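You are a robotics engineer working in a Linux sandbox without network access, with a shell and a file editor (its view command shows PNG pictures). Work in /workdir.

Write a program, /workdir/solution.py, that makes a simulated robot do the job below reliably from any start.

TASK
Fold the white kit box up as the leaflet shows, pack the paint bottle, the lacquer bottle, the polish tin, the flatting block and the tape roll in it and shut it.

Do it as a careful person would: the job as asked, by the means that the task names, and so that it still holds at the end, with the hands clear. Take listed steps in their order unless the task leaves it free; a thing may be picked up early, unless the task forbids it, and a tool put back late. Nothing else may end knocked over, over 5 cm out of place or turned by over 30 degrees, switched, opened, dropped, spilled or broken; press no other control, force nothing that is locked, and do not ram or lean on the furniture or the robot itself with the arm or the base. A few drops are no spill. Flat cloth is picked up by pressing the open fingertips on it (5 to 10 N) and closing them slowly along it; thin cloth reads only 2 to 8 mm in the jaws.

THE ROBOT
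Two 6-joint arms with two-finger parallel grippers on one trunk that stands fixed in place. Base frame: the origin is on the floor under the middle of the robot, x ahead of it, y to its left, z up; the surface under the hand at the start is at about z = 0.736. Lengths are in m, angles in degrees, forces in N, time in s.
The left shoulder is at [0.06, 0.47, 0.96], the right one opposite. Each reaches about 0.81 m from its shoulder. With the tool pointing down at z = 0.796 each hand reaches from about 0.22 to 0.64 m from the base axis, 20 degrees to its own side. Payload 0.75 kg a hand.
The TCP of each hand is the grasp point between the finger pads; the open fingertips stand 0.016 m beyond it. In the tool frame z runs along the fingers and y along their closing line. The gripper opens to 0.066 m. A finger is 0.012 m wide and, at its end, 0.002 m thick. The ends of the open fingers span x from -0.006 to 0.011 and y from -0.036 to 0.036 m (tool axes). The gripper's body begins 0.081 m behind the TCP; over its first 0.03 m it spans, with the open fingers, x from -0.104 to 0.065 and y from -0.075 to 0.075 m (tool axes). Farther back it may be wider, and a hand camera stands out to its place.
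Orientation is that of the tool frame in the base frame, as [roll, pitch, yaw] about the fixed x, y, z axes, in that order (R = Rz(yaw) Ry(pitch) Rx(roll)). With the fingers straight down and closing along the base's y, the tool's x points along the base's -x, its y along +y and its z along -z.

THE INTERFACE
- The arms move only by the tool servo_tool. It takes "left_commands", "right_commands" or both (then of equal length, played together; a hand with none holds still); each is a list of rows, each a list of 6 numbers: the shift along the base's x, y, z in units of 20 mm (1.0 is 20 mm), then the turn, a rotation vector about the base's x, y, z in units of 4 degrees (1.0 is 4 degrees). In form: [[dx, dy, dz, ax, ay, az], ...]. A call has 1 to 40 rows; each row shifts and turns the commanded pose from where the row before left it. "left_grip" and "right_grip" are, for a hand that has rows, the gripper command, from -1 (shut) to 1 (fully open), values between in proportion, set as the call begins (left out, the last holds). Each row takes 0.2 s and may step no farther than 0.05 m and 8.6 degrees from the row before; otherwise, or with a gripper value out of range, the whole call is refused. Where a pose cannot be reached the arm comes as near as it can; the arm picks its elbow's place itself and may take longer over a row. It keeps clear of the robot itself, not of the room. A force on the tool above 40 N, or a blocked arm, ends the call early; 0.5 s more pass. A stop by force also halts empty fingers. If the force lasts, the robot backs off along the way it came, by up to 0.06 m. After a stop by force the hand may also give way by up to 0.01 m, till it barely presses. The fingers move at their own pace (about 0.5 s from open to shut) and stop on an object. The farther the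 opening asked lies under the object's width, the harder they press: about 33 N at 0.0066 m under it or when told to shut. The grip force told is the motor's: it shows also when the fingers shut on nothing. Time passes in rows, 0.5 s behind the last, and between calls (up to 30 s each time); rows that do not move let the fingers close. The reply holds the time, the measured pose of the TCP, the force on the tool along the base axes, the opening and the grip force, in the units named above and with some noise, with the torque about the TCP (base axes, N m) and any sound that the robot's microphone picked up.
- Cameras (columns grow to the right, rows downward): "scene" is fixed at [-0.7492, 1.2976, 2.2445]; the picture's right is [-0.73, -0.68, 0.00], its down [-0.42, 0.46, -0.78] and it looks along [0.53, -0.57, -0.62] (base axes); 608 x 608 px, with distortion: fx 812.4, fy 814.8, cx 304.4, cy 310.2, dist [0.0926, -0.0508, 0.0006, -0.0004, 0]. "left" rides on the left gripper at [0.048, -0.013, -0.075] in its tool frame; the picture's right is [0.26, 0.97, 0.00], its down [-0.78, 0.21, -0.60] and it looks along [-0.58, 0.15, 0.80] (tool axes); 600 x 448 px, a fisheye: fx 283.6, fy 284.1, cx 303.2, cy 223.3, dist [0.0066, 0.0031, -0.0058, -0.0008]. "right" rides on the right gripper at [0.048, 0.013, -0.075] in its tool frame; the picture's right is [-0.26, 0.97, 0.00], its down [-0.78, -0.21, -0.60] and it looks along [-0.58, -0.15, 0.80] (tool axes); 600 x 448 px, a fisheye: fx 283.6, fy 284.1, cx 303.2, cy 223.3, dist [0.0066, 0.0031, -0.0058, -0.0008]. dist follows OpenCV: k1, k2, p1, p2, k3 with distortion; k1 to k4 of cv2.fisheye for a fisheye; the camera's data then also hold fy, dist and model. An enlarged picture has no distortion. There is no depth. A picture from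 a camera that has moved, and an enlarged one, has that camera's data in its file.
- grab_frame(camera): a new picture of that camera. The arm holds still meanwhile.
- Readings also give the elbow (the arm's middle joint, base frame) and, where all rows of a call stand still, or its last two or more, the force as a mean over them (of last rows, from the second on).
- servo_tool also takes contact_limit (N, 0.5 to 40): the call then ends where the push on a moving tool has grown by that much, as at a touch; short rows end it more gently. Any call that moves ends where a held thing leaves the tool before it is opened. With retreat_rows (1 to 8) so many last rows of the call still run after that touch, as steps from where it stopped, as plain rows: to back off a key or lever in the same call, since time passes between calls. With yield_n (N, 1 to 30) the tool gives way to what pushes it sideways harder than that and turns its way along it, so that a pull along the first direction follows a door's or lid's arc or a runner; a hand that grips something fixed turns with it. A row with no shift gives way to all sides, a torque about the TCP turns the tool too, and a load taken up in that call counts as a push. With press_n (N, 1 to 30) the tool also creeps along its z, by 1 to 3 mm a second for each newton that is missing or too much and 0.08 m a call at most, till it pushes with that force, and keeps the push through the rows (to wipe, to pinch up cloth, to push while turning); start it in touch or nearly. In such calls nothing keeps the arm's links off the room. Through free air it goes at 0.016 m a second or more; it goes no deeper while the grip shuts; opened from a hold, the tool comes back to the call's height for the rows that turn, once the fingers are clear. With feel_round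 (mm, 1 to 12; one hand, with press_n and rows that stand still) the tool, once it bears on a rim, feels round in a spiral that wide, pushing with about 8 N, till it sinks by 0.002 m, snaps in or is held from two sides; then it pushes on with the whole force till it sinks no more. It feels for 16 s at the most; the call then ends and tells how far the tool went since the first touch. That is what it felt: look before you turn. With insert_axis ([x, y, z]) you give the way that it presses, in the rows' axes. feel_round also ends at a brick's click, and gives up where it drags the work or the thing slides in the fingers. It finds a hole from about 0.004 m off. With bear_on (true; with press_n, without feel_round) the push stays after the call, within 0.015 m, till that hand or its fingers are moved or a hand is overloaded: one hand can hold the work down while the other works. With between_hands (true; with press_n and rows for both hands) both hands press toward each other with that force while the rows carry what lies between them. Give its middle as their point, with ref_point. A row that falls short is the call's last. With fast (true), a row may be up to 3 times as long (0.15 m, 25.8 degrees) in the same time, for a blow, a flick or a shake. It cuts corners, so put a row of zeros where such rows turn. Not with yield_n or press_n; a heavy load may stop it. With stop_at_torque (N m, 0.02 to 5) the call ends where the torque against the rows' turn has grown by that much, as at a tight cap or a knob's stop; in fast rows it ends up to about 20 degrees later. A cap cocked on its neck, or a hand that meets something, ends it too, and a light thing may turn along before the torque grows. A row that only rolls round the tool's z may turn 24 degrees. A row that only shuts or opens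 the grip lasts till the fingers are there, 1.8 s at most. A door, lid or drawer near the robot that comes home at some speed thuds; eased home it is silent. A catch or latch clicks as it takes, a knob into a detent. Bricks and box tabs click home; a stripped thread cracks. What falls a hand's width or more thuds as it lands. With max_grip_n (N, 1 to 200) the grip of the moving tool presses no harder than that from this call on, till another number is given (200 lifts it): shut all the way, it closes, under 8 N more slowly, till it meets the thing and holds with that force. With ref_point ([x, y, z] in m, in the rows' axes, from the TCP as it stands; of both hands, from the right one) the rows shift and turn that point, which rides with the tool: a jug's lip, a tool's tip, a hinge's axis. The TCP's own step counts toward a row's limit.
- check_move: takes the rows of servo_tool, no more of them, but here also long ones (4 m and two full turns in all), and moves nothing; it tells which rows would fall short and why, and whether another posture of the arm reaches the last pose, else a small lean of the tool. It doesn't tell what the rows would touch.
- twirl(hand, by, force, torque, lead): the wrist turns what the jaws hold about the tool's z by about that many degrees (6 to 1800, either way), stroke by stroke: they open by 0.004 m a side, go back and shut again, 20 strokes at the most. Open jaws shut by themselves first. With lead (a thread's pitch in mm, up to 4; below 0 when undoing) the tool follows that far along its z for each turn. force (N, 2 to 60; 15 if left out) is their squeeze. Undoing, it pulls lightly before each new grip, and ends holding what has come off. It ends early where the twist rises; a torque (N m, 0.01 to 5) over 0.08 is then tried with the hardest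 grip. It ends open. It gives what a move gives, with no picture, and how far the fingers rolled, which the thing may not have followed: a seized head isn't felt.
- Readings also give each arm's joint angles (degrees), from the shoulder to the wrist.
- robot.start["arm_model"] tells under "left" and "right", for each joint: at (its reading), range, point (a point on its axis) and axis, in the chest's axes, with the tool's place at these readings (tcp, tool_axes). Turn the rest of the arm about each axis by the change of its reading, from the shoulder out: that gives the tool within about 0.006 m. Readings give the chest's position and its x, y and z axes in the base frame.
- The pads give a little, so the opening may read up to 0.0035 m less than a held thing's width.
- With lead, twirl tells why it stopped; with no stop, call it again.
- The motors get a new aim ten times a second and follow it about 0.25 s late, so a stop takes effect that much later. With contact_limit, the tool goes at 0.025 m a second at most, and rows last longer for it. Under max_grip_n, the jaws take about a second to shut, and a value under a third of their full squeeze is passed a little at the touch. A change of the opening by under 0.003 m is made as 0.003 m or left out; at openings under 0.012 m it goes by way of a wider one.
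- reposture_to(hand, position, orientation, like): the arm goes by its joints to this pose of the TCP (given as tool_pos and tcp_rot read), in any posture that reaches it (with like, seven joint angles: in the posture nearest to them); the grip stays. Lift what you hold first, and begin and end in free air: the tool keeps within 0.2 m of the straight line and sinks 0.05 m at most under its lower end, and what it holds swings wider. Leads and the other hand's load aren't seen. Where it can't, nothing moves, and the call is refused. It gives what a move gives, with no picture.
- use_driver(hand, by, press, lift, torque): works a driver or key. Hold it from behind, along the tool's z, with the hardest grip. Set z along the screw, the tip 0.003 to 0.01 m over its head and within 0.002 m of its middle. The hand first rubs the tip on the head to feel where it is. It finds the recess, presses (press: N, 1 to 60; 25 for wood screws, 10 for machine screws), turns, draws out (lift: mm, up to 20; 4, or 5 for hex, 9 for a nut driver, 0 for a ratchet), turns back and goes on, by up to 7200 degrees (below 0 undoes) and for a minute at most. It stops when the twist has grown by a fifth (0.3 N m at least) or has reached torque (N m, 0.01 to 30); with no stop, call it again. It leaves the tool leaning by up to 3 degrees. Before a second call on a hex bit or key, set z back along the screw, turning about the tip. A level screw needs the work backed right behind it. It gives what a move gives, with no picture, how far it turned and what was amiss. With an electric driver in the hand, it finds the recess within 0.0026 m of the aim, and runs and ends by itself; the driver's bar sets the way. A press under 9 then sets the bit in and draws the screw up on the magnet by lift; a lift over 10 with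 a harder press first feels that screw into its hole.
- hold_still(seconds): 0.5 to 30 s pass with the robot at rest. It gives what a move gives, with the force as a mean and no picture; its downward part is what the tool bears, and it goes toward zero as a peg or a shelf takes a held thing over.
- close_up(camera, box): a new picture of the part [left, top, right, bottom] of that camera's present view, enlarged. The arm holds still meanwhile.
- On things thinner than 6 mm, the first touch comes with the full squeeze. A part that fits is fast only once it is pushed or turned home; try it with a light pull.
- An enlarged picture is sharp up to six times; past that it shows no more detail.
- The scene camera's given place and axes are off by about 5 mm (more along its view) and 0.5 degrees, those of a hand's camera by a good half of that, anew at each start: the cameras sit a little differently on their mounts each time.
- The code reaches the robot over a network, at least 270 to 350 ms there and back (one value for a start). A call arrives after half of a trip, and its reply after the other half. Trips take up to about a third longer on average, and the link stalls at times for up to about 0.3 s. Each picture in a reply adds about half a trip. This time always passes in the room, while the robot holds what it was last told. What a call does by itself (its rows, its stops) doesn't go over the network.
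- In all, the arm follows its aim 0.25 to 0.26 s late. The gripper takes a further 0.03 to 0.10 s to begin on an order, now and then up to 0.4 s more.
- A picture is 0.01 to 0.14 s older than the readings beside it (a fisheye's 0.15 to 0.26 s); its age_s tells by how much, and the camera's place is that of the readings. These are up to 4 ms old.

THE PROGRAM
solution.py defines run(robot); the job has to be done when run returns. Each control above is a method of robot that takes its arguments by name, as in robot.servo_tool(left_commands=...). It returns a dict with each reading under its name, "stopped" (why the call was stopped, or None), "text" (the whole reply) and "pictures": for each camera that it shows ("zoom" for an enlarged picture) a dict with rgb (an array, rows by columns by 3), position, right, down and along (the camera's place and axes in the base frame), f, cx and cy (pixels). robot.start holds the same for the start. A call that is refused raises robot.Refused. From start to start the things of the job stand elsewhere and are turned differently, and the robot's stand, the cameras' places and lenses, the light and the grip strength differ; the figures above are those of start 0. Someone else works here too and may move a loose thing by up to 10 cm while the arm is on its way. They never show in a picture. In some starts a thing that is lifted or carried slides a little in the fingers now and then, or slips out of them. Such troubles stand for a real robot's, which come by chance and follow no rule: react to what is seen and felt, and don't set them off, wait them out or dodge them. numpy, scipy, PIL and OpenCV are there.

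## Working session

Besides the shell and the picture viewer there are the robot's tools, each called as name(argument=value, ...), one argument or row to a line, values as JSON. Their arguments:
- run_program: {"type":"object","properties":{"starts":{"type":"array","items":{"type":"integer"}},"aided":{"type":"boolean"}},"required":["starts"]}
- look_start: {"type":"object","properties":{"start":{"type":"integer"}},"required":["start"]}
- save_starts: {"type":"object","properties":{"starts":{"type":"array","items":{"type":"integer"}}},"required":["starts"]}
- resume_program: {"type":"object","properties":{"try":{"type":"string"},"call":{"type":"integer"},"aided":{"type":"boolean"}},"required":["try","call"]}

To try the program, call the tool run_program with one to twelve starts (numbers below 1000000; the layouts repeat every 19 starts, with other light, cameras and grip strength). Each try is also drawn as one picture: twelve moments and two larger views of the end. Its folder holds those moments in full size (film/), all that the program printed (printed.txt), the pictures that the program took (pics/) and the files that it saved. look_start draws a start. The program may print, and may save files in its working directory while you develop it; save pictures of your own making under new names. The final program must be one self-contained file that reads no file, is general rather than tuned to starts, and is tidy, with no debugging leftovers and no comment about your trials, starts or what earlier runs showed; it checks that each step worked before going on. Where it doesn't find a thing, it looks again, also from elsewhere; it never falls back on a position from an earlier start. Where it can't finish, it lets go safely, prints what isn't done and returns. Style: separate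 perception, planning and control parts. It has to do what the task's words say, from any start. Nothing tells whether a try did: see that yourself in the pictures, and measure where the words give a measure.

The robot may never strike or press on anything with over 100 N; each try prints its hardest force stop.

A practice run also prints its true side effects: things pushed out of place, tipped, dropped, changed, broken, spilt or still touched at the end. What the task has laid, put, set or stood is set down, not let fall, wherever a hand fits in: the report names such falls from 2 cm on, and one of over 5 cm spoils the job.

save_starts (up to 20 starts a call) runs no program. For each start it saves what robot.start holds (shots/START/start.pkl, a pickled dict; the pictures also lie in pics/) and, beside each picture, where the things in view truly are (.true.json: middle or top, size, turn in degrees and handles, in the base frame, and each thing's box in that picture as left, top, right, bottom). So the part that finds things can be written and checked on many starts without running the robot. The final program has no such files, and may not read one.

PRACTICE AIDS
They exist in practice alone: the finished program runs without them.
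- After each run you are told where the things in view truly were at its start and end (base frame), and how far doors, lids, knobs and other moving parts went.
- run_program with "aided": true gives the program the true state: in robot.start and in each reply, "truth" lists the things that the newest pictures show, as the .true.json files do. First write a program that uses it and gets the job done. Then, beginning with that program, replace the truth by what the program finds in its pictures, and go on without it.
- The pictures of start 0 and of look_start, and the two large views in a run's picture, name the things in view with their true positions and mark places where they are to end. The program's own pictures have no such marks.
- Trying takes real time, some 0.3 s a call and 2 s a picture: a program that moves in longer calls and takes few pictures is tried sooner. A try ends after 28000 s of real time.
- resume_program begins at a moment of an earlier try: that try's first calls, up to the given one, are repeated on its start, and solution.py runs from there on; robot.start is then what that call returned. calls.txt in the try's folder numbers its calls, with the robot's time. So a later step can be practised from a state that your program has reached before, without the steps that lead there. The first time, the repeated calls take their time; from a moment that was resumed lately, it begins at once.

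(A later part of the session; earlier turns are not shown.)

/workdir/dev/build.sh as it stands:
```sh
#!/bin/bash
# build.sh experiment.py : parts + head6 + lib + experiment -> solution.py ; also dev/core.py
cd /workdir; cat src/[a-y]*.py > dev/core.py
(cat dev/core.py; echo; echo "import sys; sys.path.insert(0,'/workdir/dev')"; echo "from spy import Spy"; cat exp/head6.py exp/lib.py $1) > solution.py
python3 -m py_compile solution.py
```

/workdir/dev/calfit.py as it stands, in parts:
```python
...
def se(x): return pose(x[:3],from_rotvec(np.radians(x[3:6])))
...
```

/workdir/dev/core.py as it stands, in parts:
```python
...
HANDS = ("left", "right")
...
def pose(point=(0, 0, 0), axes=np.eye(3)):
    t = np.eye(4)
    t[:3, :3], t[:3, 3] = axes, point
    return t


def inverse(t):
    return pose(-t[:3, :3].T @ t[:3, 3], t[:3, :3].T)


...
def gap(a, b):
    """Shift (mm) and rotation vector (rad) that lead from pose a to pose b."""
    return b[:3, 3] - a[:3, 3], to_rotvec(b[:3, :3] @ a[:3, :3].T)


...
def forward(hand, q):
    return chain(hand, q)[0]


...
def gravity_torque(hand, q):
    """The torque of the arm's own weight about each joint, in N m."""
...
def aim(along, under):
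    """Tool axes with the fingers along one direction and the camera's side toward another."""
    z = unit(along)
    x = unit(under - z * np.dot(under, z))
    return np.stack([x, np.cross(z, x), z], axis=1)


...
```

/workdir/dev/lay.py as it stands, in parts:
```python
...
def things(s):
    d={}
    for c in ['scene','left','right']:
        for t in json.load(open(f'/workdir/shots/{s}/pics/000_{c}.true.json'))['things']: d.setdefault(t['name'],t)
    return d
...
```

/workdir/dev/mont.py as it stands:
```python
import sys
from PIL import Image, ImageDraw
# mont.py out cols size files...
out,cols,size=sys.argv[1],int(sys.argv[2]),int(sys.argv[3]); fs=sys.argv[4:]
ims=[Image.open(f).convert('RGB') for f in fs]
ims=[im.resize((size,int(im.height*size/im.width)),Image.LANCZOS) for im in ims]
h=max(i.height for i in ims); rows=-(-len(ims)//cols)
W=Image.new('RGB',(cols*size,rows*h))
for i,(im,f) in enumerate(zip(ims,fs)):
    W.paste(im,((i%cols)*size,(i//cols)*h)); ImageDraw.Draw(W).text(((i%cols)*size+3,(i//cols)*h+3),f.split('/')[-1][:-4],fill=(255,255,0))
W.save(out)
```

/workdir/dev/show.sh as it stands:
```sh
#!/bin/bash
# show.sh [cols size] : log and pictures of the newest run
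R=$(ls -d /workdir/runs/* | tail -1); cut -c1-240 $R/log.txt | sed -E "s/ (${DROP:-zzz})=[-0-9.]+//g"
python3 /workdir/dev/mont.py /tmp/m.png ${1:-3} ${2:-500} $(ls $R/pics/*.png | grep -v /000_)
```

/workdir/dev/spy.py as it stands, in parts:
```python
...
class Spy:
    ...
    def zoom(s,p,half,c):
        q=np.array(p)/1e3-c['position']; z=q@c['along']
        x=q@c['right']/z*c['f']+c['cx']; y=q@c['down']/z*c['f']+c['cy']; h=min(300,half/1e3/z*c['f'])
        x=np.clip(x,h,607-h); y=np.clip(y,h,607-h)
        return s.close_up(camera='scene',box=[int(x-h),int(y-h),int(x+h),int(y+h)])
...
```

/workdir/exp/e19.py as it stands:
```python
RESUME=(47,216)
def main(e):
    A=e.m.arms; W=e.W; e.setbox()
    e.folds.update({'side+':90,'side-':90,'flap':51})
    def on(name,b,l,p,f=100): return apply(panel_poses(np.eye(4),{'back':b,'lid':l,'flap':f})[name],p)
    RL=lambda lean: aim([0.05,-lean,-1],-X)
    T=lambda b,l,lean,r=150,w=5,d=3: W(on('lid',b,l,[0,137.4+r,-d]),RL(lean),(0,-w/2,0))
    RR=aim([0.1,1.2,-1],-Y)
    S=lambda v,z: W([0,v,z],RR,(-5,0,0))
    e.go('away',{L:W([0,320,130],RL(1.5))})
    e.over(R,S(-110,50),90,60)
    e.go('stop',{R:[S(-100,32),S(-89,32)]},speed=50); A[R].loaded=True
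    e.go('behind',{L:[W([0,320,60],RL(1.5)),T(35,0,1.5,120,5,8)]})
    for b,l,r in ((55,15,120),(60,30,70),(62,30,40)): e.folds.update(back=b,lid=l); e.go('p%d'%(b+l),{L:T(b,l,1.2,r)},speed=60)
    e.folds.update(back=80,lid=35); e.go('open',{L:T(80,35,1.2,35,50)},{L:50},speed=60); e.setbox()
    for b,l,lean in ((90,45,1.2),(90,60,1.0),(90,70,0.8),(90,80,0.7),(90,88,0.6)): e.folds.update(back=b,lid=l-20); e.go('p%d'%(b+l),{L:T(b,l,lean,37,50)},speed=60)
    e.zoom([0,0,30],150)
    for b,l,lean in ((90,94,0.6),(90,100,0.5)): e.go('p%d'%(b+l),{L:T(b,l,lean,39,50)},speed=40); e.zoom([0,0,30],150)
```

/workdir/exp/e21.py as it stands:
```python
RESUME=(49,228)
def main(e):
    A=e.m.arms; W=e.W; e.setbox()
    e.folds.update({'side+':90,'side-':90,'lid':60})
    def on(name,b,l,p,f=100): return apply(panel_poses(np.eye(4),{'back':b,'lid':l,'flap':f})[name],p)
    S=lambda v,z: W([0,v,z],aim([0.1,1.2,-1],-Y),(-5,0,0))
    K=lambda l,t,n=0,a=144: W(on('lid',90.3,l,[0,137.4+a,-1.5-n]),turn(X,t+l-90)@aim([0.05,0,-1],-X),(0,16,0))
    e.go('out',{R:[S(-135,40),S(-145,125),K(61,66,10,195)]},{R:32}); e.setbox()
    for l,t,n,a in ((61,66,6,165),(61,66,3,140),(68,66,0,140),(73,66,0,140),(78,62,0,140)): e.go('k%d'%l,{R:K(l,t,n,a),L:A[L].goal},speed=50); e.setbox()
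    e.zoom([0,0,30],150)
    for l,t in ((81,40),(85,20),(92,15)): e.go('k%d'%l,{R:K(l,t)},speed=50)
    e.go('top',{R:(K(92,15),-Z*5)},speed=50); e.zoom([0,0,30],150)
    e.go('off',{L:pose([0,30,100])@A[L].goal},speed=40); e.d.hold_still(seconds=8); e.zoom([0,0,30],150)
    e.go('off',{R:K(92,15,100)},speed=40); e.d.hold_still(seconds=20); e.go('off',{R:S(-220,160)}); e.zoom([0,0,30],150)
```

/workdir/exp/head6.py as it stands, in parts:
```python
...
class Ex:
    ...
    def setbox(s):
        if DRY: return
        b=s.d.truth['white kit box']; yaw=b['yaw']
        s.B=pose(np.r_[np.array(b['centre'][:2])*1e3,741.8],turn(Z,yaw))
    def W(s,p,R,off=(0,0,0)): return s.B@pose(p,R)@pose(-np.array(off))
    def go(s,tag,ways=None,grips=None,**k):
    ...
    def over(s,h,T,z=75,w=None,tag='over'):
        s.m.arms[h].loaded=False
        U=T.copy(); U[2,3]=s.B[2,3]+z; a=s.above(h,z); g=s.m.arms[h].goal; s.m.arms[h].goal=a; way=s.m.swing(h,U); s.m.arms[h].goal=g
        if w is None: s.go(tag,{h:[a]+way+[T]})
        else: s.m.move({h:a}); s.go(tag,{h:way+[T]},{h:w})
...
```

resume_program(
  try="049_start6",
  call=228,
  aided=true,
)

```text
start 6: the program ran to its end; ended at 647 s after 19 calls; force stops 0; side effects: none; picture: runs/054_start6/film.png
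truly, at the start (base frame, m): white kit box middle [0.39, -0.05, 0.742], turned 0.0 degrees; paint bottle middle [0.35, -0.336, 0.751], turned -85.0 degrees; white kit box inside top [0.39, -0.049, 0.743], turned 0.0 degrees; lacquer bottle middle [0.384, -0.455, 0.751], turned -91.0 degrees; polish tin middle [0.49, -0.34, 0.75], turned 131.0 degrees; flatting block middle [0.283, 0.336, 0.75], turned -37.0 degrees; tape roll middle [0.444, 0.369, 0.749], turned 100.0 degrees; white kit box back wall middle [0.39, 0.062, 0.742], turned to -0.0 degrees (shut 90.0, open 0.0); white kit box left back ear middle [0.268, 0.062, 0.742], turned to 0.0 degrees (shut 90.0, open 0.0); white kit box lid middle [0.39, 0.169, 0.742], turned to 0.0 degrees (shut 90.0, open 0.0); white kit box left lid wing middle [0.279, 0.172, 0.742], turned to 0.0 degrees (shut 90.0, open 0.0); white kit box left side middle [0.268, -0.05, 0.742], turned to 0.0 degrees (shut 90.0, open 0.0); white kit box right back ear middle [0.512, 0.061, 0.742], turned to 0.0 degrees (shut 90.0, open 0.0); white kit box right lid wing middle [0.502, 0.172, 0.742], turned to 0.0 degrees (shut 90.0, open 0.0); white kit box left front ear middle [0.268, -0.163, 0.742], turned to -0.0 degrees (shut 90.0, open 0.0); white kit box right side middle [0.512, -0.05, 0.742], turned to 0.0 degrees (shut 90.0, open 0.0)
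truly, at the end (base frame, m): white kit box middle [0.402, -0.029, 0.742], turned -2.0 degrees; paint bottle middle [0.35, -0.336, 0.751], turned -85.0 degrees; lacquer bottle middle [0.384, -0.455, 0.751], turned -91.0 degrees; polish tin middle [0.49, -0.34, 0.75], turned 131.0 degrees; flatting block middle [0.283, 0.336, 0.75], turned -37.0 degrees; tape roll middle [0.444, 0.369, 0.749], turned 100.0 degrees; white kit box back wall middle [0.405, 0.059, 0.768], turned to 87.3 degrees (shut 90.0, open 0.0); white kit box lid middle [0.402, -0.021, 0.798], turned to 88.8 degrees (shut 90.0, open 0.0); white kit box left back ear middle [0.336, 0.057, 0.768], turned to 89.4 degrees (shut 90.0, open 0.0); white kit box wall top middle [0.399, -0.112, 0.794], turned to 79.0 degrees (shut 90.0, open 0.0); white kit box left lid wing middle [0.313, -0.023, 0.779], turned to 99.8 degrees (shut 90.0, open 0.0); white kit box lid flap middle [0.4, -0.104, 0.783], turned to 90.0 degrees (shut 90.0, open 0.0); white kit box front wall middle [0.399, -0.115, 0.768], turned to 89.5 degrees (shut 90.0, open 0.0); white kit box left side middle [0.305, -0.026, 0.768], turned to 88.8 degrees (shut 90.0, open 0.0); white kit box right side middle [0.499, -0.032, 0.768], turned to 88.8 degrees (shut 90.0, open 0.0); white kit box inner wall middle [0.4, -0.108, 0.769], turned to 100.1 degrees (shut 90.0, open 0.0)
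truly, parts that move: white kit box back wall turns from 90 (shut) to 0 (open) degrees: -0 at the start, -0 to 90.5 on the way, 87.3 at the end; white kit box left back ear turns from 90 (shut) to 0 (open) degrees: 0 at the start, 0 to 90.4 on the way, 89.4 at the end; white kit box lid turns from 90 (shut) to 0 (open) degrees: 0 at the start, 0 to 88.9 on the way, 88.8 at the end; white kit box left lid wing turns from 90 (shut) to 0 (open) degrees: 0 at the start, 0 to 100.3 on the way, 99.8 at the end; white kit box left side turns from 90 (shut) to 0 (open) degrees: 0 at the start, 0 to 88.8 on the way, 88.8 at the end; white kit box right back ear turns from 90 (shut) to 0 (open) degrees: 0 at the start, 0 to 0 on the way, 0 at the end; white kit box right lid wing turns from 90 (shut) to 0 (open) degrees: 0 at the start, 0 to 97.8 on the way, 97.5 at the end; white kit box left front ear turns from 90 (shut) to 0 (open) degrees: -0 at the start, -0 to -0 on the way, -0 at the end
```

```bash
cd /workdir && DROP='fw|iw|ls|rs|wt|lfe|rfe|lbe|rbe' dev/show.sh 4 350
```

```text
229 out r [ 2 -93 145] e[ 2 -1 0] F[-11 -7 0] w32 | bw=90.5 llw=100.3 lid=60.2 lf=45.9 rlw=97.8 box [403, -33, 742] 0 0
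230 k61 l [ 2 77 51] e[3 2 1] F[ 0 2 -1] w50 r [ 1 -70 128] e[ 1 -2 1] F[-9 -9 3] w32 | bw=90.5 llw=100.3 lid=60.4 lf=60.5 rlw=97.8 box [403, -33, 742] 0 0
231 k61 l [ 2 77 51] e[3 2 1] F[ 0 3 -2] w50 r [ 2 -50 112] e[ 2 -3 0] F[ -8 -10 5] w32 | bw=90.0 llw=100.3 lid=61.4 lf=110.5 rlw=97.8 box [403, -33, 742] 0 0
232 k68 l [ 0 75 51] e[1 0 1] F[-1 2 -2] w50 r [ 0 -54 94] e[0 1 1] F[0 2 4] w32 | bw=90.4 llw=100.3 lid=68.1 lf=107.2 rlw=97.8 box [401, -28, 742] 0 0
233 k73 l [ 2 71 51] e[1 0 0] F[-2 3 -1] w50 r [ 2 -60 81] e[ 2 -2 1] F[3 0 6] w32 | bw=89.6 llw=100.3 lid=74.3 lf=103.8 rlw=97.8 box [401, -25, 742] 0 0
234 k78 l [ 2 68 51] e[1 0 0] F[ 0 3 -3] w50 r [ 2 -64 68] e[ 2 -3 0] F[2 0 6] w32 | bw=89.3 llw=100.3 lid=79.6 lf=104.1 rlw=97.8 box [401, -25, 742] 0 0
236 k81 r [ 1 -69 69] e[1 1 3] F[-2 0 -7] w32 | bw=87.6 llw=100.3 lid=82.7 lf=92.9 rlw=97.8 box [400, -27, 742] -1 0
237 k85 r [ 2 -72 62] e[2 1 2] F[-10 -10 3] w32 | bw=87.2 llw=99.9 lid=87.5 lf=90.7 rlw=97.5 box [401, -27, 742] -1 0
238 k92 r [ 3 -69 59] e[ 3 4 17] F[-2 -2 29] w32 | bw=88.0 llw=99.8 lid=88.2 lf=91.2 rlw=97.5 box [401, -25, 742] 0 0
239 top r [ 4 -69 59] e[ 4 4 17] F[ 1 1 31] w31 | bw=88.0 llw=99.8 lid=88.2 lf=91.2 rlw=97.5 box [401, -25, 742] 0 0
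241 off l [ 2 96 152] e[ 1 -1 1] F[ 4 -4 -5] w50 | bw=87.3 llw=99.8 lid=88.9 lf=90.4 rlw=97.5 box [402, -25, 742] 0 0
244 off r [ 1 -76 143] e[1 1 1] F[ 0 1 -7] w32 | bw=87.3 llw=99.8 lid=88.8 lf=90.0 rlw=97.5 box [402, -29, 742] -2 0
246 off r [ 1 -223 155] e[ 1 0 -1] F[-12 0 2] w32 | bw=87.3 llw=99.8 lid=88.8 lf=90.0 rlw=97.5 box [402, -29, 742] -2 0
```

View /tmp/m.png

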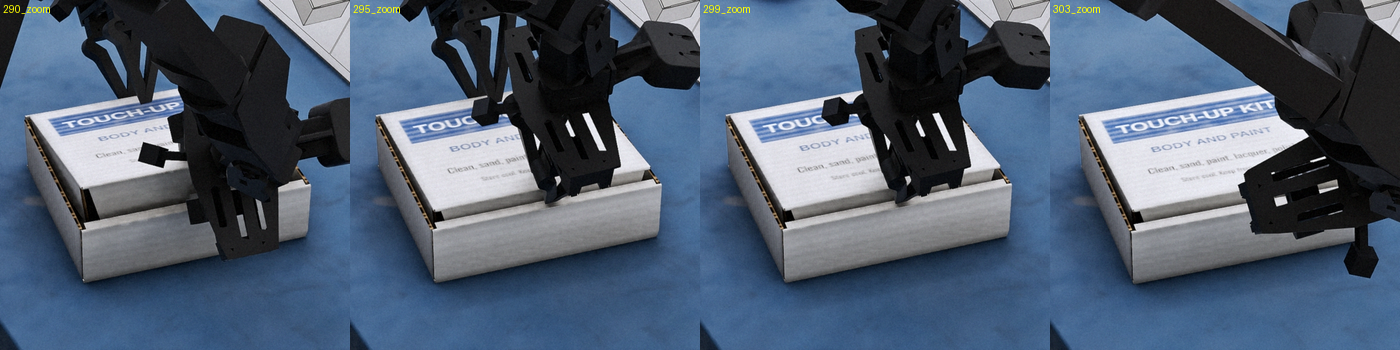

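```bash
cd /workdir && cat > exp/e22.py <<'E'
RESUME=(54,246)
def main(e):
    A=e.m.arms; W=e.W; e.setbox()
    RR=aim([0.1,0.3,-1],-Y)
    e.over(R,W([0,-45,70],RR),130,0); A[R].loaded=True
    for f in (0,5,12): e.go('top',{R:(W([0,-45,52],RR),-Z*f)},speed=30,rest=3)
    e.go('off',{R:W([0,-60,150],RR)}); e.d.hold_still(seconds=30); e.go('off',{R:W([0,-220,160],RR)}); e.zoom([0,0,30],150)
E
dev/build.sh exp/e22.py
```

```text
(no output)
```

resume_program(
  try="054_start6",
  call=246,
  aided=true,
)

```text
start 6: the program ran to its end; ended at 693 s after 9 calls; force stops 0; side effects: none; picture: runs/055_start6/film.png
truly, at the start (base frame, m): white kit box middle [0.39, -0.05, 0.742], turned 0.0 degrees; paint bottle middle [0.35, -0.336, 0.751], turned -85.0 degrees; white kit box inside top [0.39, -0.049, 0.743], turned 0.0 degrees; lacquer bottle middle [0.384, -0.455, 0.751], turned -91.0 degrees; polish tin middle [0.49, -0.34, 0.75], turned 131.0 degrees; flatting block middle [0.283, 0.336, 0.75], turned -37.0 degrees; tape roll middle [0.444, 0.369, 0.749], turned 100.0 degrees; white kit box back wall middle [0.39, 0.062, 0.742], turned to -0.0 degrees (shut 90.0, open 0.0); white kit box left back ear middle [0.268, 0.062, 0.742], turned to 0.0 degrees (shut 90.0, open 0.0); white kit box lid middle [0.39, 0.169, 0.742], turned to 0.0 degrees (shut 90.0, open 0.0); white kit box left lid wing middle [0.279, 0.172, 0.742], turned to 0.0 degrees (shut 90.0, open 0.0); white kit box left side middle [0.268, -0.05, 0.742], turned to 0.0 degrees (shut 90.0, open 0.0); white kit box right back ear middle [0.512, 0.061, 0.742], turned to 0.0 degrees (shut 90.0, open 0.0); white kit box right lid wing middle [0.502, 0.172,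 0.742], turned to 0.0 degrees (shut 90.0, open 0.0); white kit box left front ear middle [0.268, -0.163, 0.742], turned to -0.0 degrees (shut 90.0, open 0.0); white kit box right side middle [0.512, -0.05, 0.742], turned to 0.0 degrees (shut 90.0, open 0.0)
truly, at the end (base frame, m): white kit box middle [0.397, -0.032, 0.742], turned -2.0 degrees; paint bottle middle [0.35, -0.336, 0.751], turned -85.0 degrees; lacquer bottle middle [0.384, -0.455, 0.751], turned -91.0 degrees; polish tin middle [0.49, -0.34, 0.75], turned 131.0 degrees; flatting block middle [0.283, 0.336, 0.75], turned -37.0 degrees; tape roll middle [0.444, 0.369, 0.749], turned 100.0 degrees; white kit box back wall middle [0.401, 0.055, 0.768], turned to 87.9 degrees (shut 90.0, open 0.0); white kit box left back ear middle [0.332, 0.054, 0.768], turned to 89.5 degrees (shut 90.0, open 0.0); white kit box lid middle [0.398, -0.025, 0.79], turned to 94.4 degrees (shut 90.0, open 0.0); white kit box wall top middle [0.394, -0.116, 0.794], turned to 79.0 degrees (shut 90.0, open 0.0); white kit box left lid wing middle [0.309, -0.025, 0.77], turned to 99.8 degrees (shut 90.0, open 0.0); white kit box front wall middle [0.394, -0.119, 0.768], turned to 89.6 degrees (shut 90.0, open 0.0); white kit box right side middle [0.494, -0.036, 0.768], turned to 89.6 degrees (shut 90.0, open 0.0); white kit box inner wall middle [0.394, -0.112, 0.769], turned to 100.1 degrees (shut 90.0, open 0.0); white kit box left side middle [0.301, -0.029, 0.768], turned to 89.6 degrees (shut 90.0, open 0.0); white kit box lid flap middle [0.395, -0.108, 0.765], turned to 85.5 degrees (shut 90.0, open 0.0)
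truly, parts that move: white kit box back wall turns from 90 (shut) to 0 (open) degrees: -0 at the start, -0 to 90.5 on the way, 87.9 at the end; white kit box left back ear turns from 90 (shut) to 0 (open) degrees: 0 at the start, 0 to 90.9 on the way, 89.5 at the end; white kit box lid turns from 90 (shut) to 0 (open) degrees: 0 at the start, 0 to 94.4 on the way, 94.4 at the end; white kit box left lid wing turns from 90 (shut) to 0 (open) degrees: 0 at the start, 0 to 100.3 on the way, 99.8 at the end; white kit box left side turns from 90 (shut) to 0 (open) degrees: 0 at the start, 0 to 89.6 on the way, 89.6 at the end; white kit box right back ear turns from 90 (shut) to 0 (open) degrees: 0 at the start, 0 to 0 on the way, 0 at the end; white kit box right lid wing turns from 90 (shut) to 0 (open) degrees: 0 at the start, 0 to 97.8 on the way, 97.4 at the end; white kit box left front ear turns from 90 (shut) to 0 (open) degrees: -0 at the start, -0 to -0 on the way, -0 at the end
```

```bash
cd /workdir && DROP='fw|iw|ls|rs|wt|lfe|rfe|lbe|rbe' dev/show.sh 1 450; cat dev/calfit.py dev/calmodel.py exp/cal.py dev/lay.py; python3 dev/lay.py
```

```text
248 over r [ 2 -45 72] e[2 0 2] F[2 2 6] w0 | bw=87.3 llw=99.8 lid=88.8 lf=90.0 rlw=97.5 box [402, -29, 742] -2 0
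249 top r [ 1 -43 54] e[1 2 2] F[3 2 6] w0 | bw=87.6 llw=99.8 lid=92.7 lf=87.0 rlw=97.4 box [402, -27, 742] -2 0
250 top r [ -1 -47 49] e[-1 -2 -3] F[1 1 7] w0 | bw=88.6 llw=99.8 lid=93.7 lf=86.3 rlw=97.4 box [400, -30, 742] -2 0
251 top r [ -1 -47 49] e[-1 -2 -3] F[ 6 5 15] w0 | bw=88.6 llw=99.8 lid=93.7 lf=86.2 rlw=97.4 box [400, -30, 742] -2 0
252 off r [ 1 -59 152] e[1 1 2] F[-1 0 -8] w0 | bw=87.9 llw=99.8 lid=94.4 lf=85.5 rlw=97.4 box [397, -32, 742] -2 0
254 off r [ 0 -220 164] e[0 0 4] F[12 7 -2] w0 | bw=87.9 llw=99.8 lid=94.4 lf=85.5 rlw=97.4 box [397, -32, 742] -2 0
import pickle,sys; sys.path.insert(0,'dev'); from core import *
from scipy.optimize import least_squares
np.set_printoptions(precision=2,suppress=True,linewidth=200)
def truebox(L):
    tr={}
    for l in L:
        for t in l['reply'].get('truth',[]): tr[t['name']]=t
    b=tr['white kit box']; c=np.array(b['centre'])*1e3
    mod={'':(0,0),' back wall':(0,112.2),' front wall':(0,-112.4),' inner wall':(0,-169.6),' lid':(0,219.2),' lid flap':(0,321.6),' left side':(-122.2,0),' right side':(122.2,0),' left lid wing':(-111.9,222.3),' right lid wing':(111.9,222.3),' left front ear':(-122,-112.5),' right front ear':(122,-112.5)}
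    ks=[k for k in mod if 'white kit box'+k in tr]
    f=lambda x:pose([x[0],x[1],c[2]],turn(Z,x[2]))
    x=least_squares(lambda x:np.ravel([apply(f(x),np.r_[mod[k],0])[:2]-np.array(tr['white kit box'+k]['centre'][:2])*1e3 for k in ks]),[c[0],c[1],b['yaw']]).x
    return f(x)
P=np.vstack([e[0] for e in EDGES.values()])+Z*1.5; N=np.vstack([e[1] for e in EDGES.values()])
def se(x): return pose(x[:3],from_rotvec(np.radians(x[3:6])))
def fit(v,B,tip,x0):
    mount=inverse(tip)@v.place; Pw=apply(B,P); Nw=N@B[:3,:3].T
    W=v.rgb.min(2); W=cv2.GaussianBlur(W,(0,0),.6); x=x0.copy(); white=np.percentile(W,92)
    for R in (40,25,15,8,4,3):
        C=tip@se(x)@mount; px=v.project(Pw,C); t=unit(v.project(Pw+np.cross(Z,Nw)*.5,C)-px); n=np.c_[t[:,1],-t[:,0]]
        n*=np.sign(((v.project(Pw+Nw*.5,C)-px)*n).sum(1))[:,None]
        s=np.arange(-R-1,R+1.1,.5); pts=px[:,None]+n[:,None]*s[None,:,None]; pr=v.sample(pts,W)
        g=(pr[:,:-4]-pr[:,4:])*v.shows(pts[:,2:-2],4)
        out=v.sample(pts[:,2:-2]+n[:,None]*7); g=g*(out.max(2)>.4*white)*(pr[:,:-4]>.65*white)
        k=(g*np.exp(-.3*(s[2:-2]/R)**2)).argmax(1); i=np.arange(len(k)); ok=(g[i,k]>.2*white)&(k>0)&(k<g.shape[1]-1)
        k=np.clip(k,1,g.shape[1]-2); sub=.5*(g[i,k-1]-g[i,k+1])/np.minimum(g[i,k-1]-2*g[i,k]+g[i,k+1],-1e-3)
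        m=px+n*(s[2:-2][k]+np.clip(sub,-1,1)*.5)[:,None]
        f=lambda x:np.r_[((v.project(Pw[ok],tip@se(x)@mount)-m[ok])*n[ok]).sum(1),(x-x0)/[10,10,10,5,5,5]*R/8]
        o=least_squares(f,x,loss='cauchy',f_scale=R/6); x=o.x
    e=f(x)[:-6]; cov=np.linalg.inv(o.jac.T@o.jac)
    return x,(np.abs(e)<1).sum(),ok.sum(),np.median(np.abs(e)),np.sqrt(np.diag(cov)),v.project(Pw,tip@se(x)@mount)
if __name__=='__main__':
  for run in sys.argv[1:]:
    L=pickle.load(open(f'runs/{run}/log.pkl','rb')); B=truebox(L); out=[]; ims=[]
    for h in HANDS:
        xs=[np.zeros(6)]
        for l in L:
            if l['pics'] and h in l['pics']:
                a=Arm(h,l['last']); v=View(l['pics'][h]); x,n,n0,e,sd,px=fit(v,B,a.reading,np.median(xs,0))
                if n>.7*n0 and n>100: xs.append(x); out.append((h,a.q,x,sd,a.force))
                if len(sys.argv)==2 and h=='left': print(h[0],np.degrees(a.q).round(),x,n,n0,round(e,2),sd[:3])
                im=v.rgb[...,::-1].astype('u1').copy()
                for p in px: cv2.circle(im,(int(p[0]*8),int(p[1]*8)),6,(0,0,255),-1,cv2.LINE_AA,3)
                ims.append(im)
    pickle.dump(out,open(f'/tmp/cal_{run}.pkl','wb'))
    cv2.imwrite('/tmp/m.png',np.hstack(ims[1:30:14]))
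import pickle,sys; sys.path.insert(0,'dev'); from calfit import *
for run in ('008_start6','008_start12'):
  D=pickle.load(open(f'/tmp/cal_{run}.pkl','rb'))
  for h in HANDS:
    d=[r for r in D if r[0]==h]
    if len(d)<15: continue
    G=[gravity_torque(h,r[1]) for r in d]
    for use in ('off mount','off mount grav','off mount gain','off mount grav back','off mount grav back gain','off mount grav back base'):
        mask=np.concatenate([[k in use]*6 for k in('off','mount','grav','back','gain','base')])
        def res(p):
            x=np.zeros(36); x[mask]=p; o=[]
            for (_,q,e,sd,F),g in zip(d,G):
                T=se(x[30:])@forward(h,q+np.radians(x[:6]+x[12:18]*g+x[18:24]*np.tanh(g/.05)+x[24:30]*(q-d[0][1])))@se(x[6:12])
                s,r=gap(forward(h,q)@se(e),T); o.append(np.r_[s,np.degrees(r)*4])
            return np.r_[np.ravel(o),p*.1]
        p=least_squares(res,np.zeros(mask.sum())).x; e=res(p)[:-len(p)].reshape(-1,6)
        print(run,h,use,'res',e.std(0)/[1,1,1,4,4,4])
        if use in('off mount grav back','off mount grav'): print('    ',*p.reshape(-1,6))
def run(robot):
    d=Spy(robot); m=Mover(d); rng=np.random.default_rng(1)
    b=d.truth['white kit box']; c=np.array(b['centre'])*1e3
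    try:
        park={h:pose([330,s*330,1000],aim(-Z,[-1,s*.4,0])) for h,s in(('left',1),('right',-1))}
        m.move(park,speed=200); d.grab_frame(camera='scene')
        for h,s in(('left',1),('right',-1)):
            n=0
            while n<26:
                az=np.radians(rng.uniform(15,100)); t=np.radians(rng.uniform(0,50)); dr=np.array([np.cos(az),-s*np.sin(az),0])
                R=aim(dr*np.sin(t)-Z*np.cos(t),-dr-Z*.1)@turn(Z,rng.uniform(-60,60))
                T=pose([c[0]+rng.uniform(-60,90),s*rng.uniform(-80,120),c[2]+rng.uniform(40,170)],R)
                q=joints_for(h,T)
                if np.degrees(q[1])>60 or np.degrees(q[4])<15: continue
                n+=1
                m.move({h:T},speed=150); e0=gap(T,m.arms[h].tip)[0]
                m.move({h:T}); e1=gap(T,m.arms[h].tip)[0]
                d.say(h,e0.round(1),e1.round(1))
                d.grab_frame(camera=h)
            m.move({h:park[h]},speed=200)
    finally: d.save()
import sys,json,pickle; sys.path.insert(0,'/workdir/dev')
from core import *
def things(s):
    d={}
    for c in ['scene','left','right']:
        for t in json.load(open(f'/workdir/shots/{s}/pics/000_{c}.true.json'))['things']: d.setdefault(t['name'],t)
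    return d
if __name__=='__main__':
    out=[]
    for s in range(19):
        d=things(s); b=d['white kit box']; v=View(pickle.load(open(f'/workdir/shots/{s}/start.pkl','rb'))['pictures']['scene'])
        k=3.3; ys,xs=np.meshgrid(720-np.arange(440)*k,800-np.arange(210)*k)
        im=v.sample(v.project(np.stack([xs,ys,xs*0+b['centre'][2]*1e3],-1))).astype(np.uint8)[...,::-1].copy()
        px=lambda p: np.c_[(720-p[:,1])/k,(800-p[:,0])/k].astype(np.int32)
        for n,P in PANELS.items(): cv2.polylines(im,[px(P[3]+(410,-40))],True,(0,0,255),1)
        for n,t in d.items():
            if 'kit' not in n: cv2.circle(im,tuple(px(np.array([t['centre']])*1e3)[0].tolist()),10,(0,255,0),1)
        cv2.putText(im,'%d: %d %d %d'%(s,b['centre'][0]*1e3,b['centre'][1]*1e3,b['yaw']),(2,205),0,0.5,(0,255,255),1); out.append(im)
    out.append(im*0); cv2.imwrite('/tmp/m.png',np.vstack([np.hstack(out[i:i+4]) for i in range(0,20,4)]))
```

View /tmp/m.png

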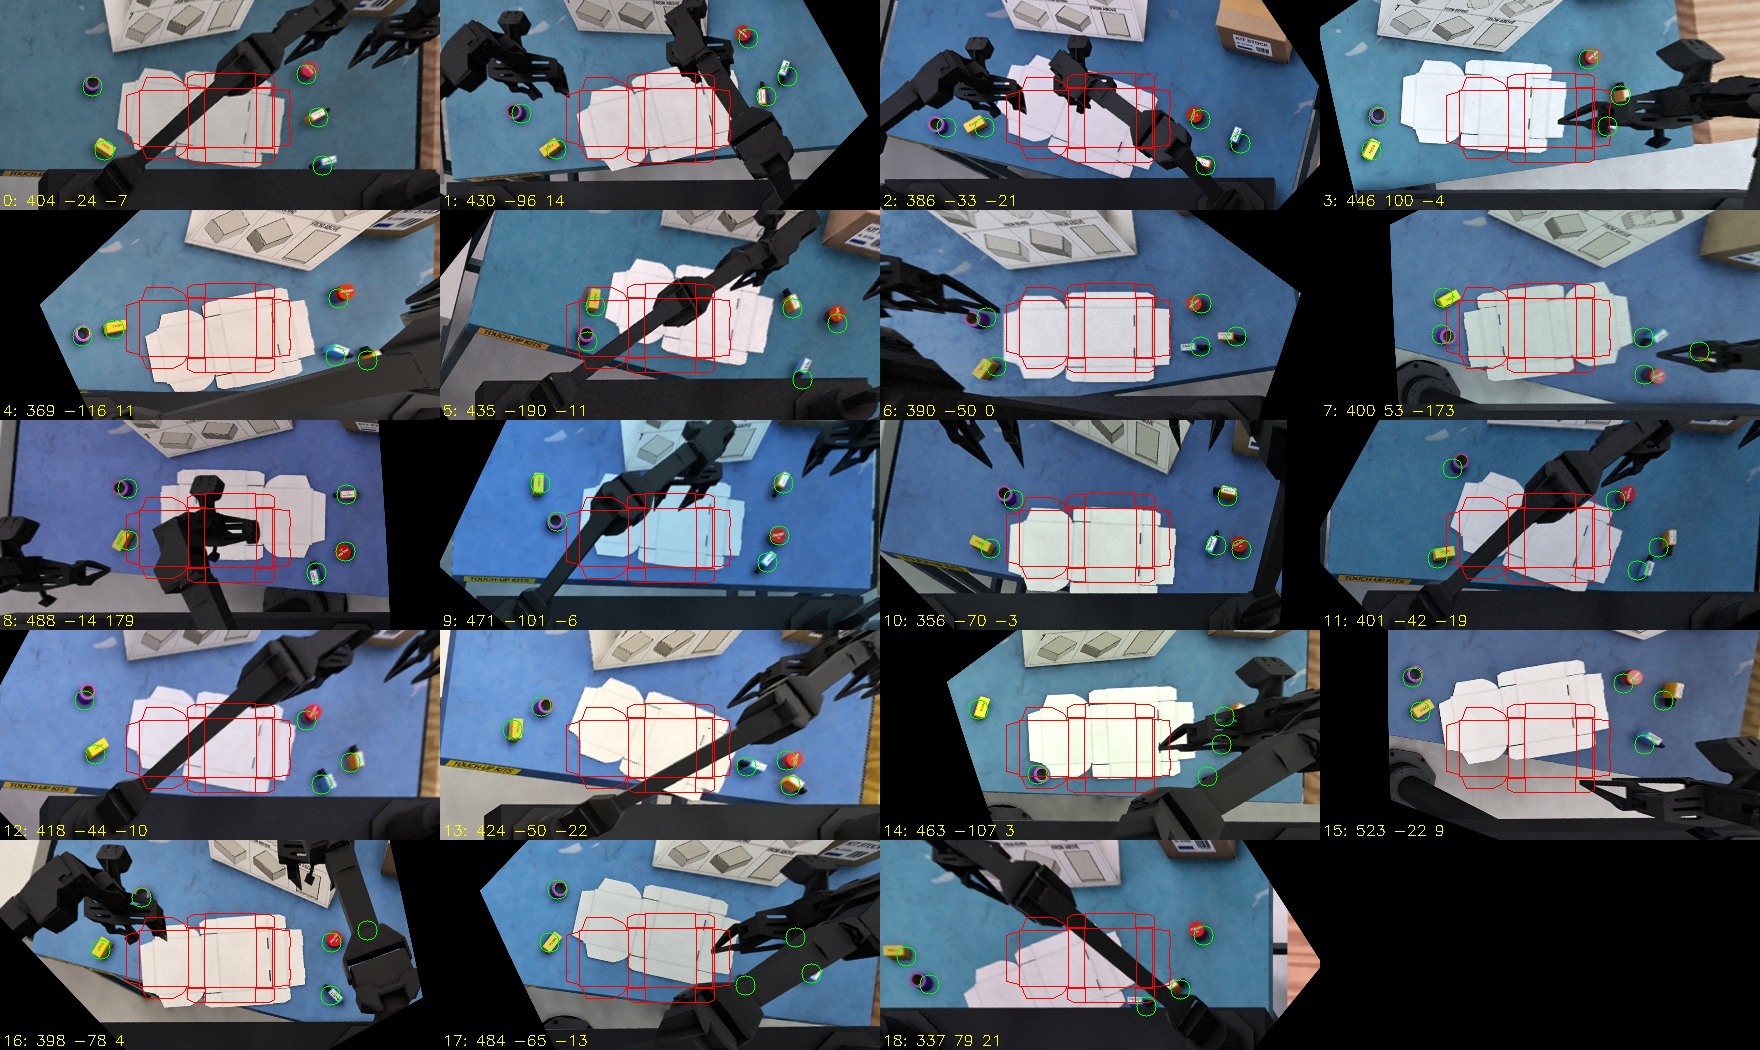

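```bash
cd /workdir && python3 dev/mont.py /tmp/m.png 4 450 $(for s in 0 3 5 8 9 13; do echo shots/$s/pics/000_left.png shots/$s/pics/000_right.png; done); python3 - <<'E'
import sys; sys.path.insert(0,'dev')
from lay import *
for s in range(19):
    d=things(s); b=d['white kit box']
    print(s,np.round(np.array(b['centre'])*1e3).astype(int),b['yaw'],'|',' '.join('%s(%d %d %d)'%(n[:3],*(np.array(t['centre'][:2])*1e3),(t['foot_top_z'][0]-b['foot_top_z'][0])*1e3) for n,t in sorted(d.items()) if 'kit' not in n), {tuple(t['size']) for n,t in d.items() if 'size' in t}-{tuple(t['size']) for n,t in things(6).items() if 'size' in t} or '')
E
```

```text
0 [404 -24 738] -7.0 | fla(302 375 0) lac(412 -330 0) pai(253 -343 0) pol(555 -292 0) tap(514 416 0) 
1 [430 -96 747] 14.0 | fla(308 335 0) lac(480 -359 0) pai(547 -428 0) pol(674 -299 0) tap(427 452 0) 
2 [386 -33 747] -21.0 | fla(379 376 0) lac(255 -353 0) pai(328 -468 0) pol(405 -339 0) tap(379 499 0) 
3 [446 100 742] -4.0 | fla(305 550 0) lac(485 -271 0) pai(381 -228 0) pol(605 -165 0) tap(417 528 0) 
4 [ 369 -116  741] 11.0 | fla(405 342 0) lac(304 -492 0) pai(317 -388 0) pol(509 -397 0) tap(384 449 0) 
5 [ 435 -190  750] -11.0 | fla(481 206 0) lac(476 -443 0) pai(242 -477 0) pol(425 -591 0) tap(366 233 0) 
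6 [390 -50 742] 0.0 | fla(283 336 0) lac(384 -455 0) pai(350 -336 0) pol(490 -340 0) tap(444 369 0) 
7 [400  53 735] -173.0 | fla(512 312 0) lac(334 -531 0) pai(380 -348 0) pol(258 -351 0) tap(389 318 0) 
8 [488 -14 734] 179.0 | fla(403 297 0) lac(553 -424 0) pai(297 -326 0) pol(366 -420 0) tap(574 300 0) 
9 [ 471 -101  744] -6.0 | fla(590 388 0) lac(589 -413 0) pai(330 -361 0) pol(418 -401 0) tap(466 332 0) 
10 [356 -70 750] -3.0 | fla(376 355 0) lac(548 -428 0) pai(386 -389 0) pol(374 -473 0) tap(537 278 0) 
11 [401 -42 742] -19.0 | fla(344 332 0) lac(379 -398 0) pai(304 -329 0) pol(533 -254 0) tap(641 282 0) 
12 [418 -44 738] -10.0 | fla(389 406 0) lac(363 -437 0) pai(290 -341 0) pol(503 -291 0) tap(569 441 0) 
13 [424 -50 740] -22.0 | fla(471 481 0) lac(287 -436 0) pai(351 -291 0) pol(369 -424 0) tap(548 385 0) 
14 [ 463 -107  732] 3.0 | fla(538 394 0) lac(516 -416 0) pai(318 -362 0) pol(422 -408 0) tap(324 201 0) 
15 [523 -22 751] 9.0 | fla(531 389 0) lac(568 -415 0) pai(422 -350 0) pol(625 -280 0) tap(643 414 0) 
16 [398 -78 751] 4.0 | fla(439 389 0) lac(503 -492 0) pai(287 -369 0) pol(462 -375 0) tap(611 254 0) 
17 [484 -65 742] -13.0 | fla(462 358 0) lac(320 -287 0) pai(361 -506 0) pol(479 -453 0) tap(638 331 0) 
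18 [337  79 732] 21.0 | fla(416 634 0) lac(306 -273 0) pai(252 -160 0) pol(484 -347 0) tap(323 558 0) 
```

View /tmp/m.png

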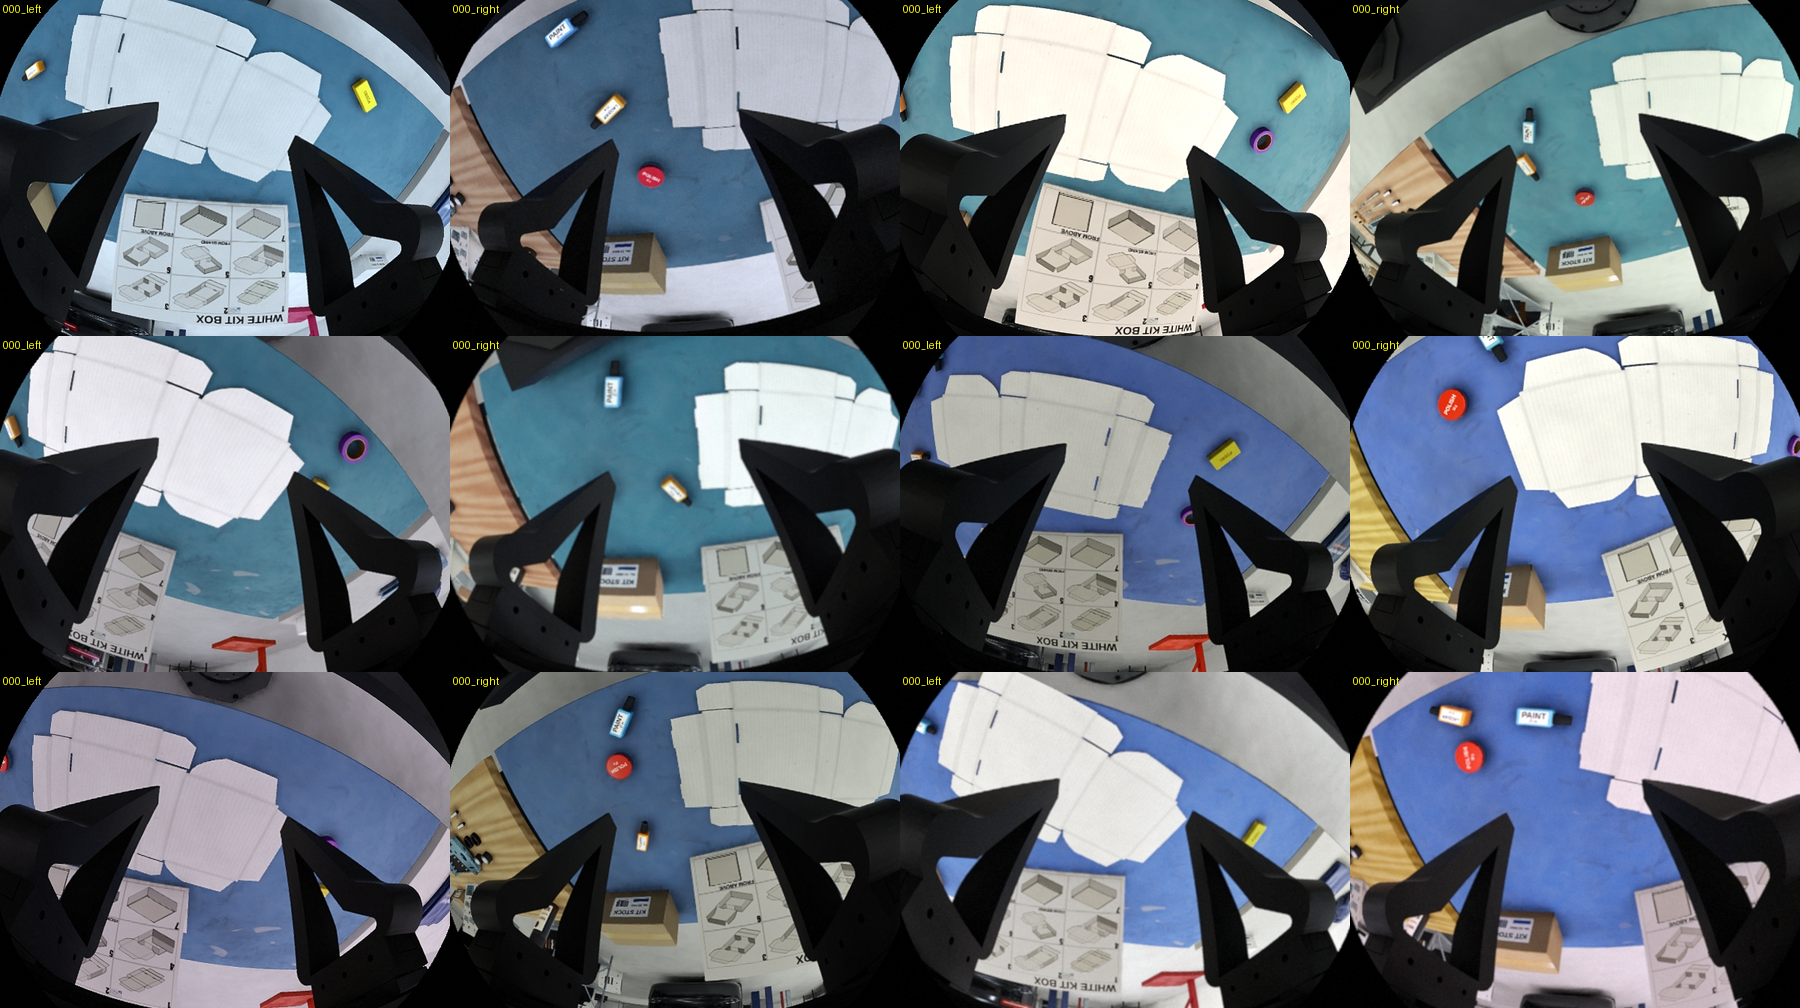

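```bash
cd /workdir && ls /tmp/cal_* 2>/dev/null || python3 dev/calfit.py 008_start6 008_start12; cat > /tmp/cv.py <<'E'
import pickle,sys; sys.path.insert(0,'dev'); from calfit import *
rng=np.random.default_rng(0)
SD=dict(off=[3]*6,mount=[6,6,6,.4,.4,.4],grav=[.01,.2,.2,.5,.5,.01],back=[.01,.01,.01,.3,.3,.3],gain=[.3]*6,base=[1.5,1.5,1.5,.1,.1,.1])
for run in ('008_start6','008_start12'):
  D=pickle.load(open(f'/tmp/cal_{run}.pkl','rb'))
  for h in HANDS:
    d=[r+(gravity_torque(h,r[1]),) for r in D if r[0]==h]
    if len(d)<15: continue
    C=pose([45,0,-91]); q0=np.mean([r[1] for r in d],0); O=pose([400,0,740])
    for use in ('off mount base','off mount base grav','off mount base back','off mount base gain','off mount base grav back gain'):
        sd=np.concatenate([np.array(v)*(k in use) for k,v in SD.items()]); mask=sd>0
        def model(p,r):
            x=np.zeros(36); x[mask]=p*sd[mask]; q,g=r[1],r[5]
            T=O@se(x[30:])@inverse(O)@forward(h,q+np.radians(x[:6]+x[12:18]*g+x[18:24]*np.tanh(g/.05)+x[24:30]*(q-q0))); return T,T@C@se(x[6:12])@inverse(C)
        def err(p,dd):
            o=[]
            for r in dd:
                s,t=gap(forward(h,r[1])@se(r[2]),model(p,r)[1]); o.append(np.r_[s,np.degrees(t)*4])
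            return np.array(o)
        f=lambda dd: least_squares(lambda p:np.r_[err(p,dd).ravel()*2,p],np.zeros(mask.sum())).x
        P=f(d); E=[];T=[]
        for k in range(4):
            i=rng.permutation(len(d)); p=f([d[j] for j in i[:10]]); E.append(err(p,[d[j] for j in i[10:]])); T+=[model(p,r)[0][:3,3]-model(P,r)[0][:3,3] for r in d]
        print(run[4:],h,len(d),use[14:].ljust(16),'fit',err(P,d).std(0)[:3],'cv',np.sqrt((np.vstack(E)**2).mean(0))[:3],'tip',np.sqrt(np.mean(np.square(T),0)))
    print('   ',*(P*sd[mask]).reshape(-1,6).round(1))
E
python3 /tmp/cv.py
```

```text
/tmp/cal_008_start12.pkl
/tmp/cal_008_start6.pkl
start6 left 27                  fit [0.53 0.26 0.46] cv [0.6  0.37 0.52] tip [0.24 0.17 0.39]
start6 left 27  grav            fit [0.52 0.29 0.43] cv [0.71 0.39 0.56] tip [0.24 0.29 0.63]
start6 left 27  back            fit [0.53 0.27 0.45] cv [0.63 0.41 0.48] tip [0.26 0.25 0.43]
start6 left 27  gain            fit [0.52 0.27 0.44] cv [0.75 0.34 0.62] tip [0.21 0.31 0.76]
start6 left 27  grav back gain  fit [0.52 0.28 0.42] cv [0.73 0.44 0.61] tip [0.35 0.27 0.48]
    [-1.3 -0.  -0.1  3.6 -0.9  1.9] [ 5.8 -0.7 -7.  -0.1  0.   0. ] [-0.   0.   0.   0.1 -0.   0. ] [ 0.  -0.  -0.   0.   0.   0.1] [-0.1 -0.1  0.1 -0.1  0.  -0.1] [-1.2 -2.6  0.4  0.2 -0.3  0.1]
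start6 right 27                  fit [0.56 0.72 0.83] cv [0.65 0.82 0.97] tip [0.21 0.25 0.27]
start6 right 27  grav            fit [0.57 0.72 0.82] cv [0.72 0.95 1.01] tip [0.4  0.4  0.72]
start6 right 27  back            fit [0.56 0.72 0.83] cv [0.63 0.82 0.94] tip [0.15 0.23 0.38]
start6 right 27  gain            fit [0.58 0.67 0.82] cv [0.67 0.99 1.1 ] tip [0.42 0.41 0.55]
start6 right 27  grav back gain  fit [0.59 0.68 0.8 ] cv [0.74 0.93 0.89] tip [0.41 0.49 0.56]
    [ 1.   0.2 -0.5 -2.8 -0.6  0.1] [-1.3  1.   1.7 -0.5 -0.  -0. ] [-0.   0.   0.1  0.1 -0.2 -0. ] [ 0.   0.  -0.   0.   0.1  0.1] [-0.3 -0.2  0.  -0.   0.  -0. ] [-0.7 -0.1  0.7 -0.2 -0.2 -0. ]
start12 left 26                  fit [0.29 0.32 0.32] cv [0.41 0.43 0.4 ] tip [0.23 0.27 0.56]
start12 left 26  grav            fit [0.28 0.32 0.31] cv [0.42 0.43 0.48] tip [0.27 0.22 0.45]
start12 left 26  back            fit [0.3  0.3  0.33] cv [0.45 0.44 0.42] tip [0.24 0.24 0.43]
start12 left 26  gain            fit [0.27 0.3  0.31] cv [0.49 0.41 0.52] tip [0.36 0.24 0.41]
start12 left 26  grav back gain  fit [0.28 0.28 0.32] cv [0.41 0.52 0.36] tip [0.3  0.31 0.39]
    [-1.1  0.5 -0.3  2.9 -1.2  3.6] [-2.7 -0.5 -0.   0.1  0.2  0.1] [-0.  0. -0.  0. -0. -0.] [-0.   0.  -0.  -0.   0.1  0.1] [ 0.  -0.1 -0.1 -0.1  0.  -0.1] [-3.2 -1.5 -0.4  0.2 -0.4  0.2]
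```

```bash
cd /workdir && df -h /workdir /tmp | cat; du -sh runs runs/008_start6 runs/054_start6; ls runs/008_start6/pics | head; cat runs/008_start6/pics/003_left.json; free -m; python3 - <<'E'
import pickle,numpy as np
L=pickle.load(open('runs/008_start6/log.pkl','rb'))
print([np.percentile(l['pics']['left']['rgb'].reshape(-1,3),97,axis=0).tolist() for l in L if l['pics'] and 'left' in l['pics']][:12])
l=[l for l in L if l['call']=='grab_frame'][3]; print(l['reply'].keys(), l['reply']['text'][:400], l['pics']['left'].keys())
l=[l for l in L if l['call']=='servo_tool'][3]; print(l['reply']['text'])
E
```

```text
Filesystem      Size  Used Avail Use% Mounted on
/dev/vda        252G  2.3G   79G   3% /
/dev/vda        252G  2.3G   79G   3% /
774M	runs
000_left.json
000_left.png
000_right.json
000_right.png
000_scene.json
000_scene.png
002_scene.json
002_scene.png
005_left.json
005_left.png
               total        used        free      shared  buff/cache   available
Mem:            3984         278        3721          13         203        3705
Swap:              0           0           0
[[250.0, 230.0, 229.0], [244.0, 224.0, 223.0], [251.0, 230.0, 229.0], [255.0, 240.0, 238.0], [255.0, 237.0, 236.0], [254.0, 234.0, 233.0], [250.0, 229.0, 228.0], [243.0, 223.0, 222.0], [255.0, 253.0, 252.0], [252.0, 232.0, 231.0], [242.0, 223.0, 222.0], [244.0, 224.0, 223.0]]
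dict_keys(['stopped', 'text', 'taken', 'truth']) taken dict_keys(['position', 'right', 'down', 'along', 'f', 'cx', 'cy', 'fy', 'dist', 'model', 'age_s', 'rgb'])
time: 11.3
left_tool_pos: [0.3851, -0.0505, 0.8476]
left_tcp_rot: [-160.0, 36.5, 165.6]
left_ft_force: [-5.1, 13.8, 3.1]
left_moment: [-0.27, -0.02, -0.1]
left_width: 0.066
left_grip_force: 0.2
left_joint angles: [61.2, 38.3, 0.0, 83.9, -29.8, 20.4, 64.7]
left_elbow: [0.1722, 0.266, 1.1591]
right_tool_pos: [0.3322, -0.3306, 1.0212]
right_tcp_rot: [179.3, 0.0, -158.2]
right_ft_force: [11.3, 6.5, 4.5]
right_moment: [-0.26, 0.28, -0.03]
right_width: 0.066
right_grip_force: 0.2
right_joint angles: [26.7, -9.5, 0.0, 108.1, 0.7, 81.4, 4.7]
right_elbow: [0.0681, -0.4659, 1.2661]
left joints allow a turn about the tool's z of: [240.0, -110.0]
chest position: [-0.0, 0.0, 0.9602]
chest axes: [[1.0, 0.0, 0.0], [0.0, 1.0, 0.0], [0.0, 0.0, 1.0]]cat: runs/008_start6/pics/003_left.json: No such file or directory
```

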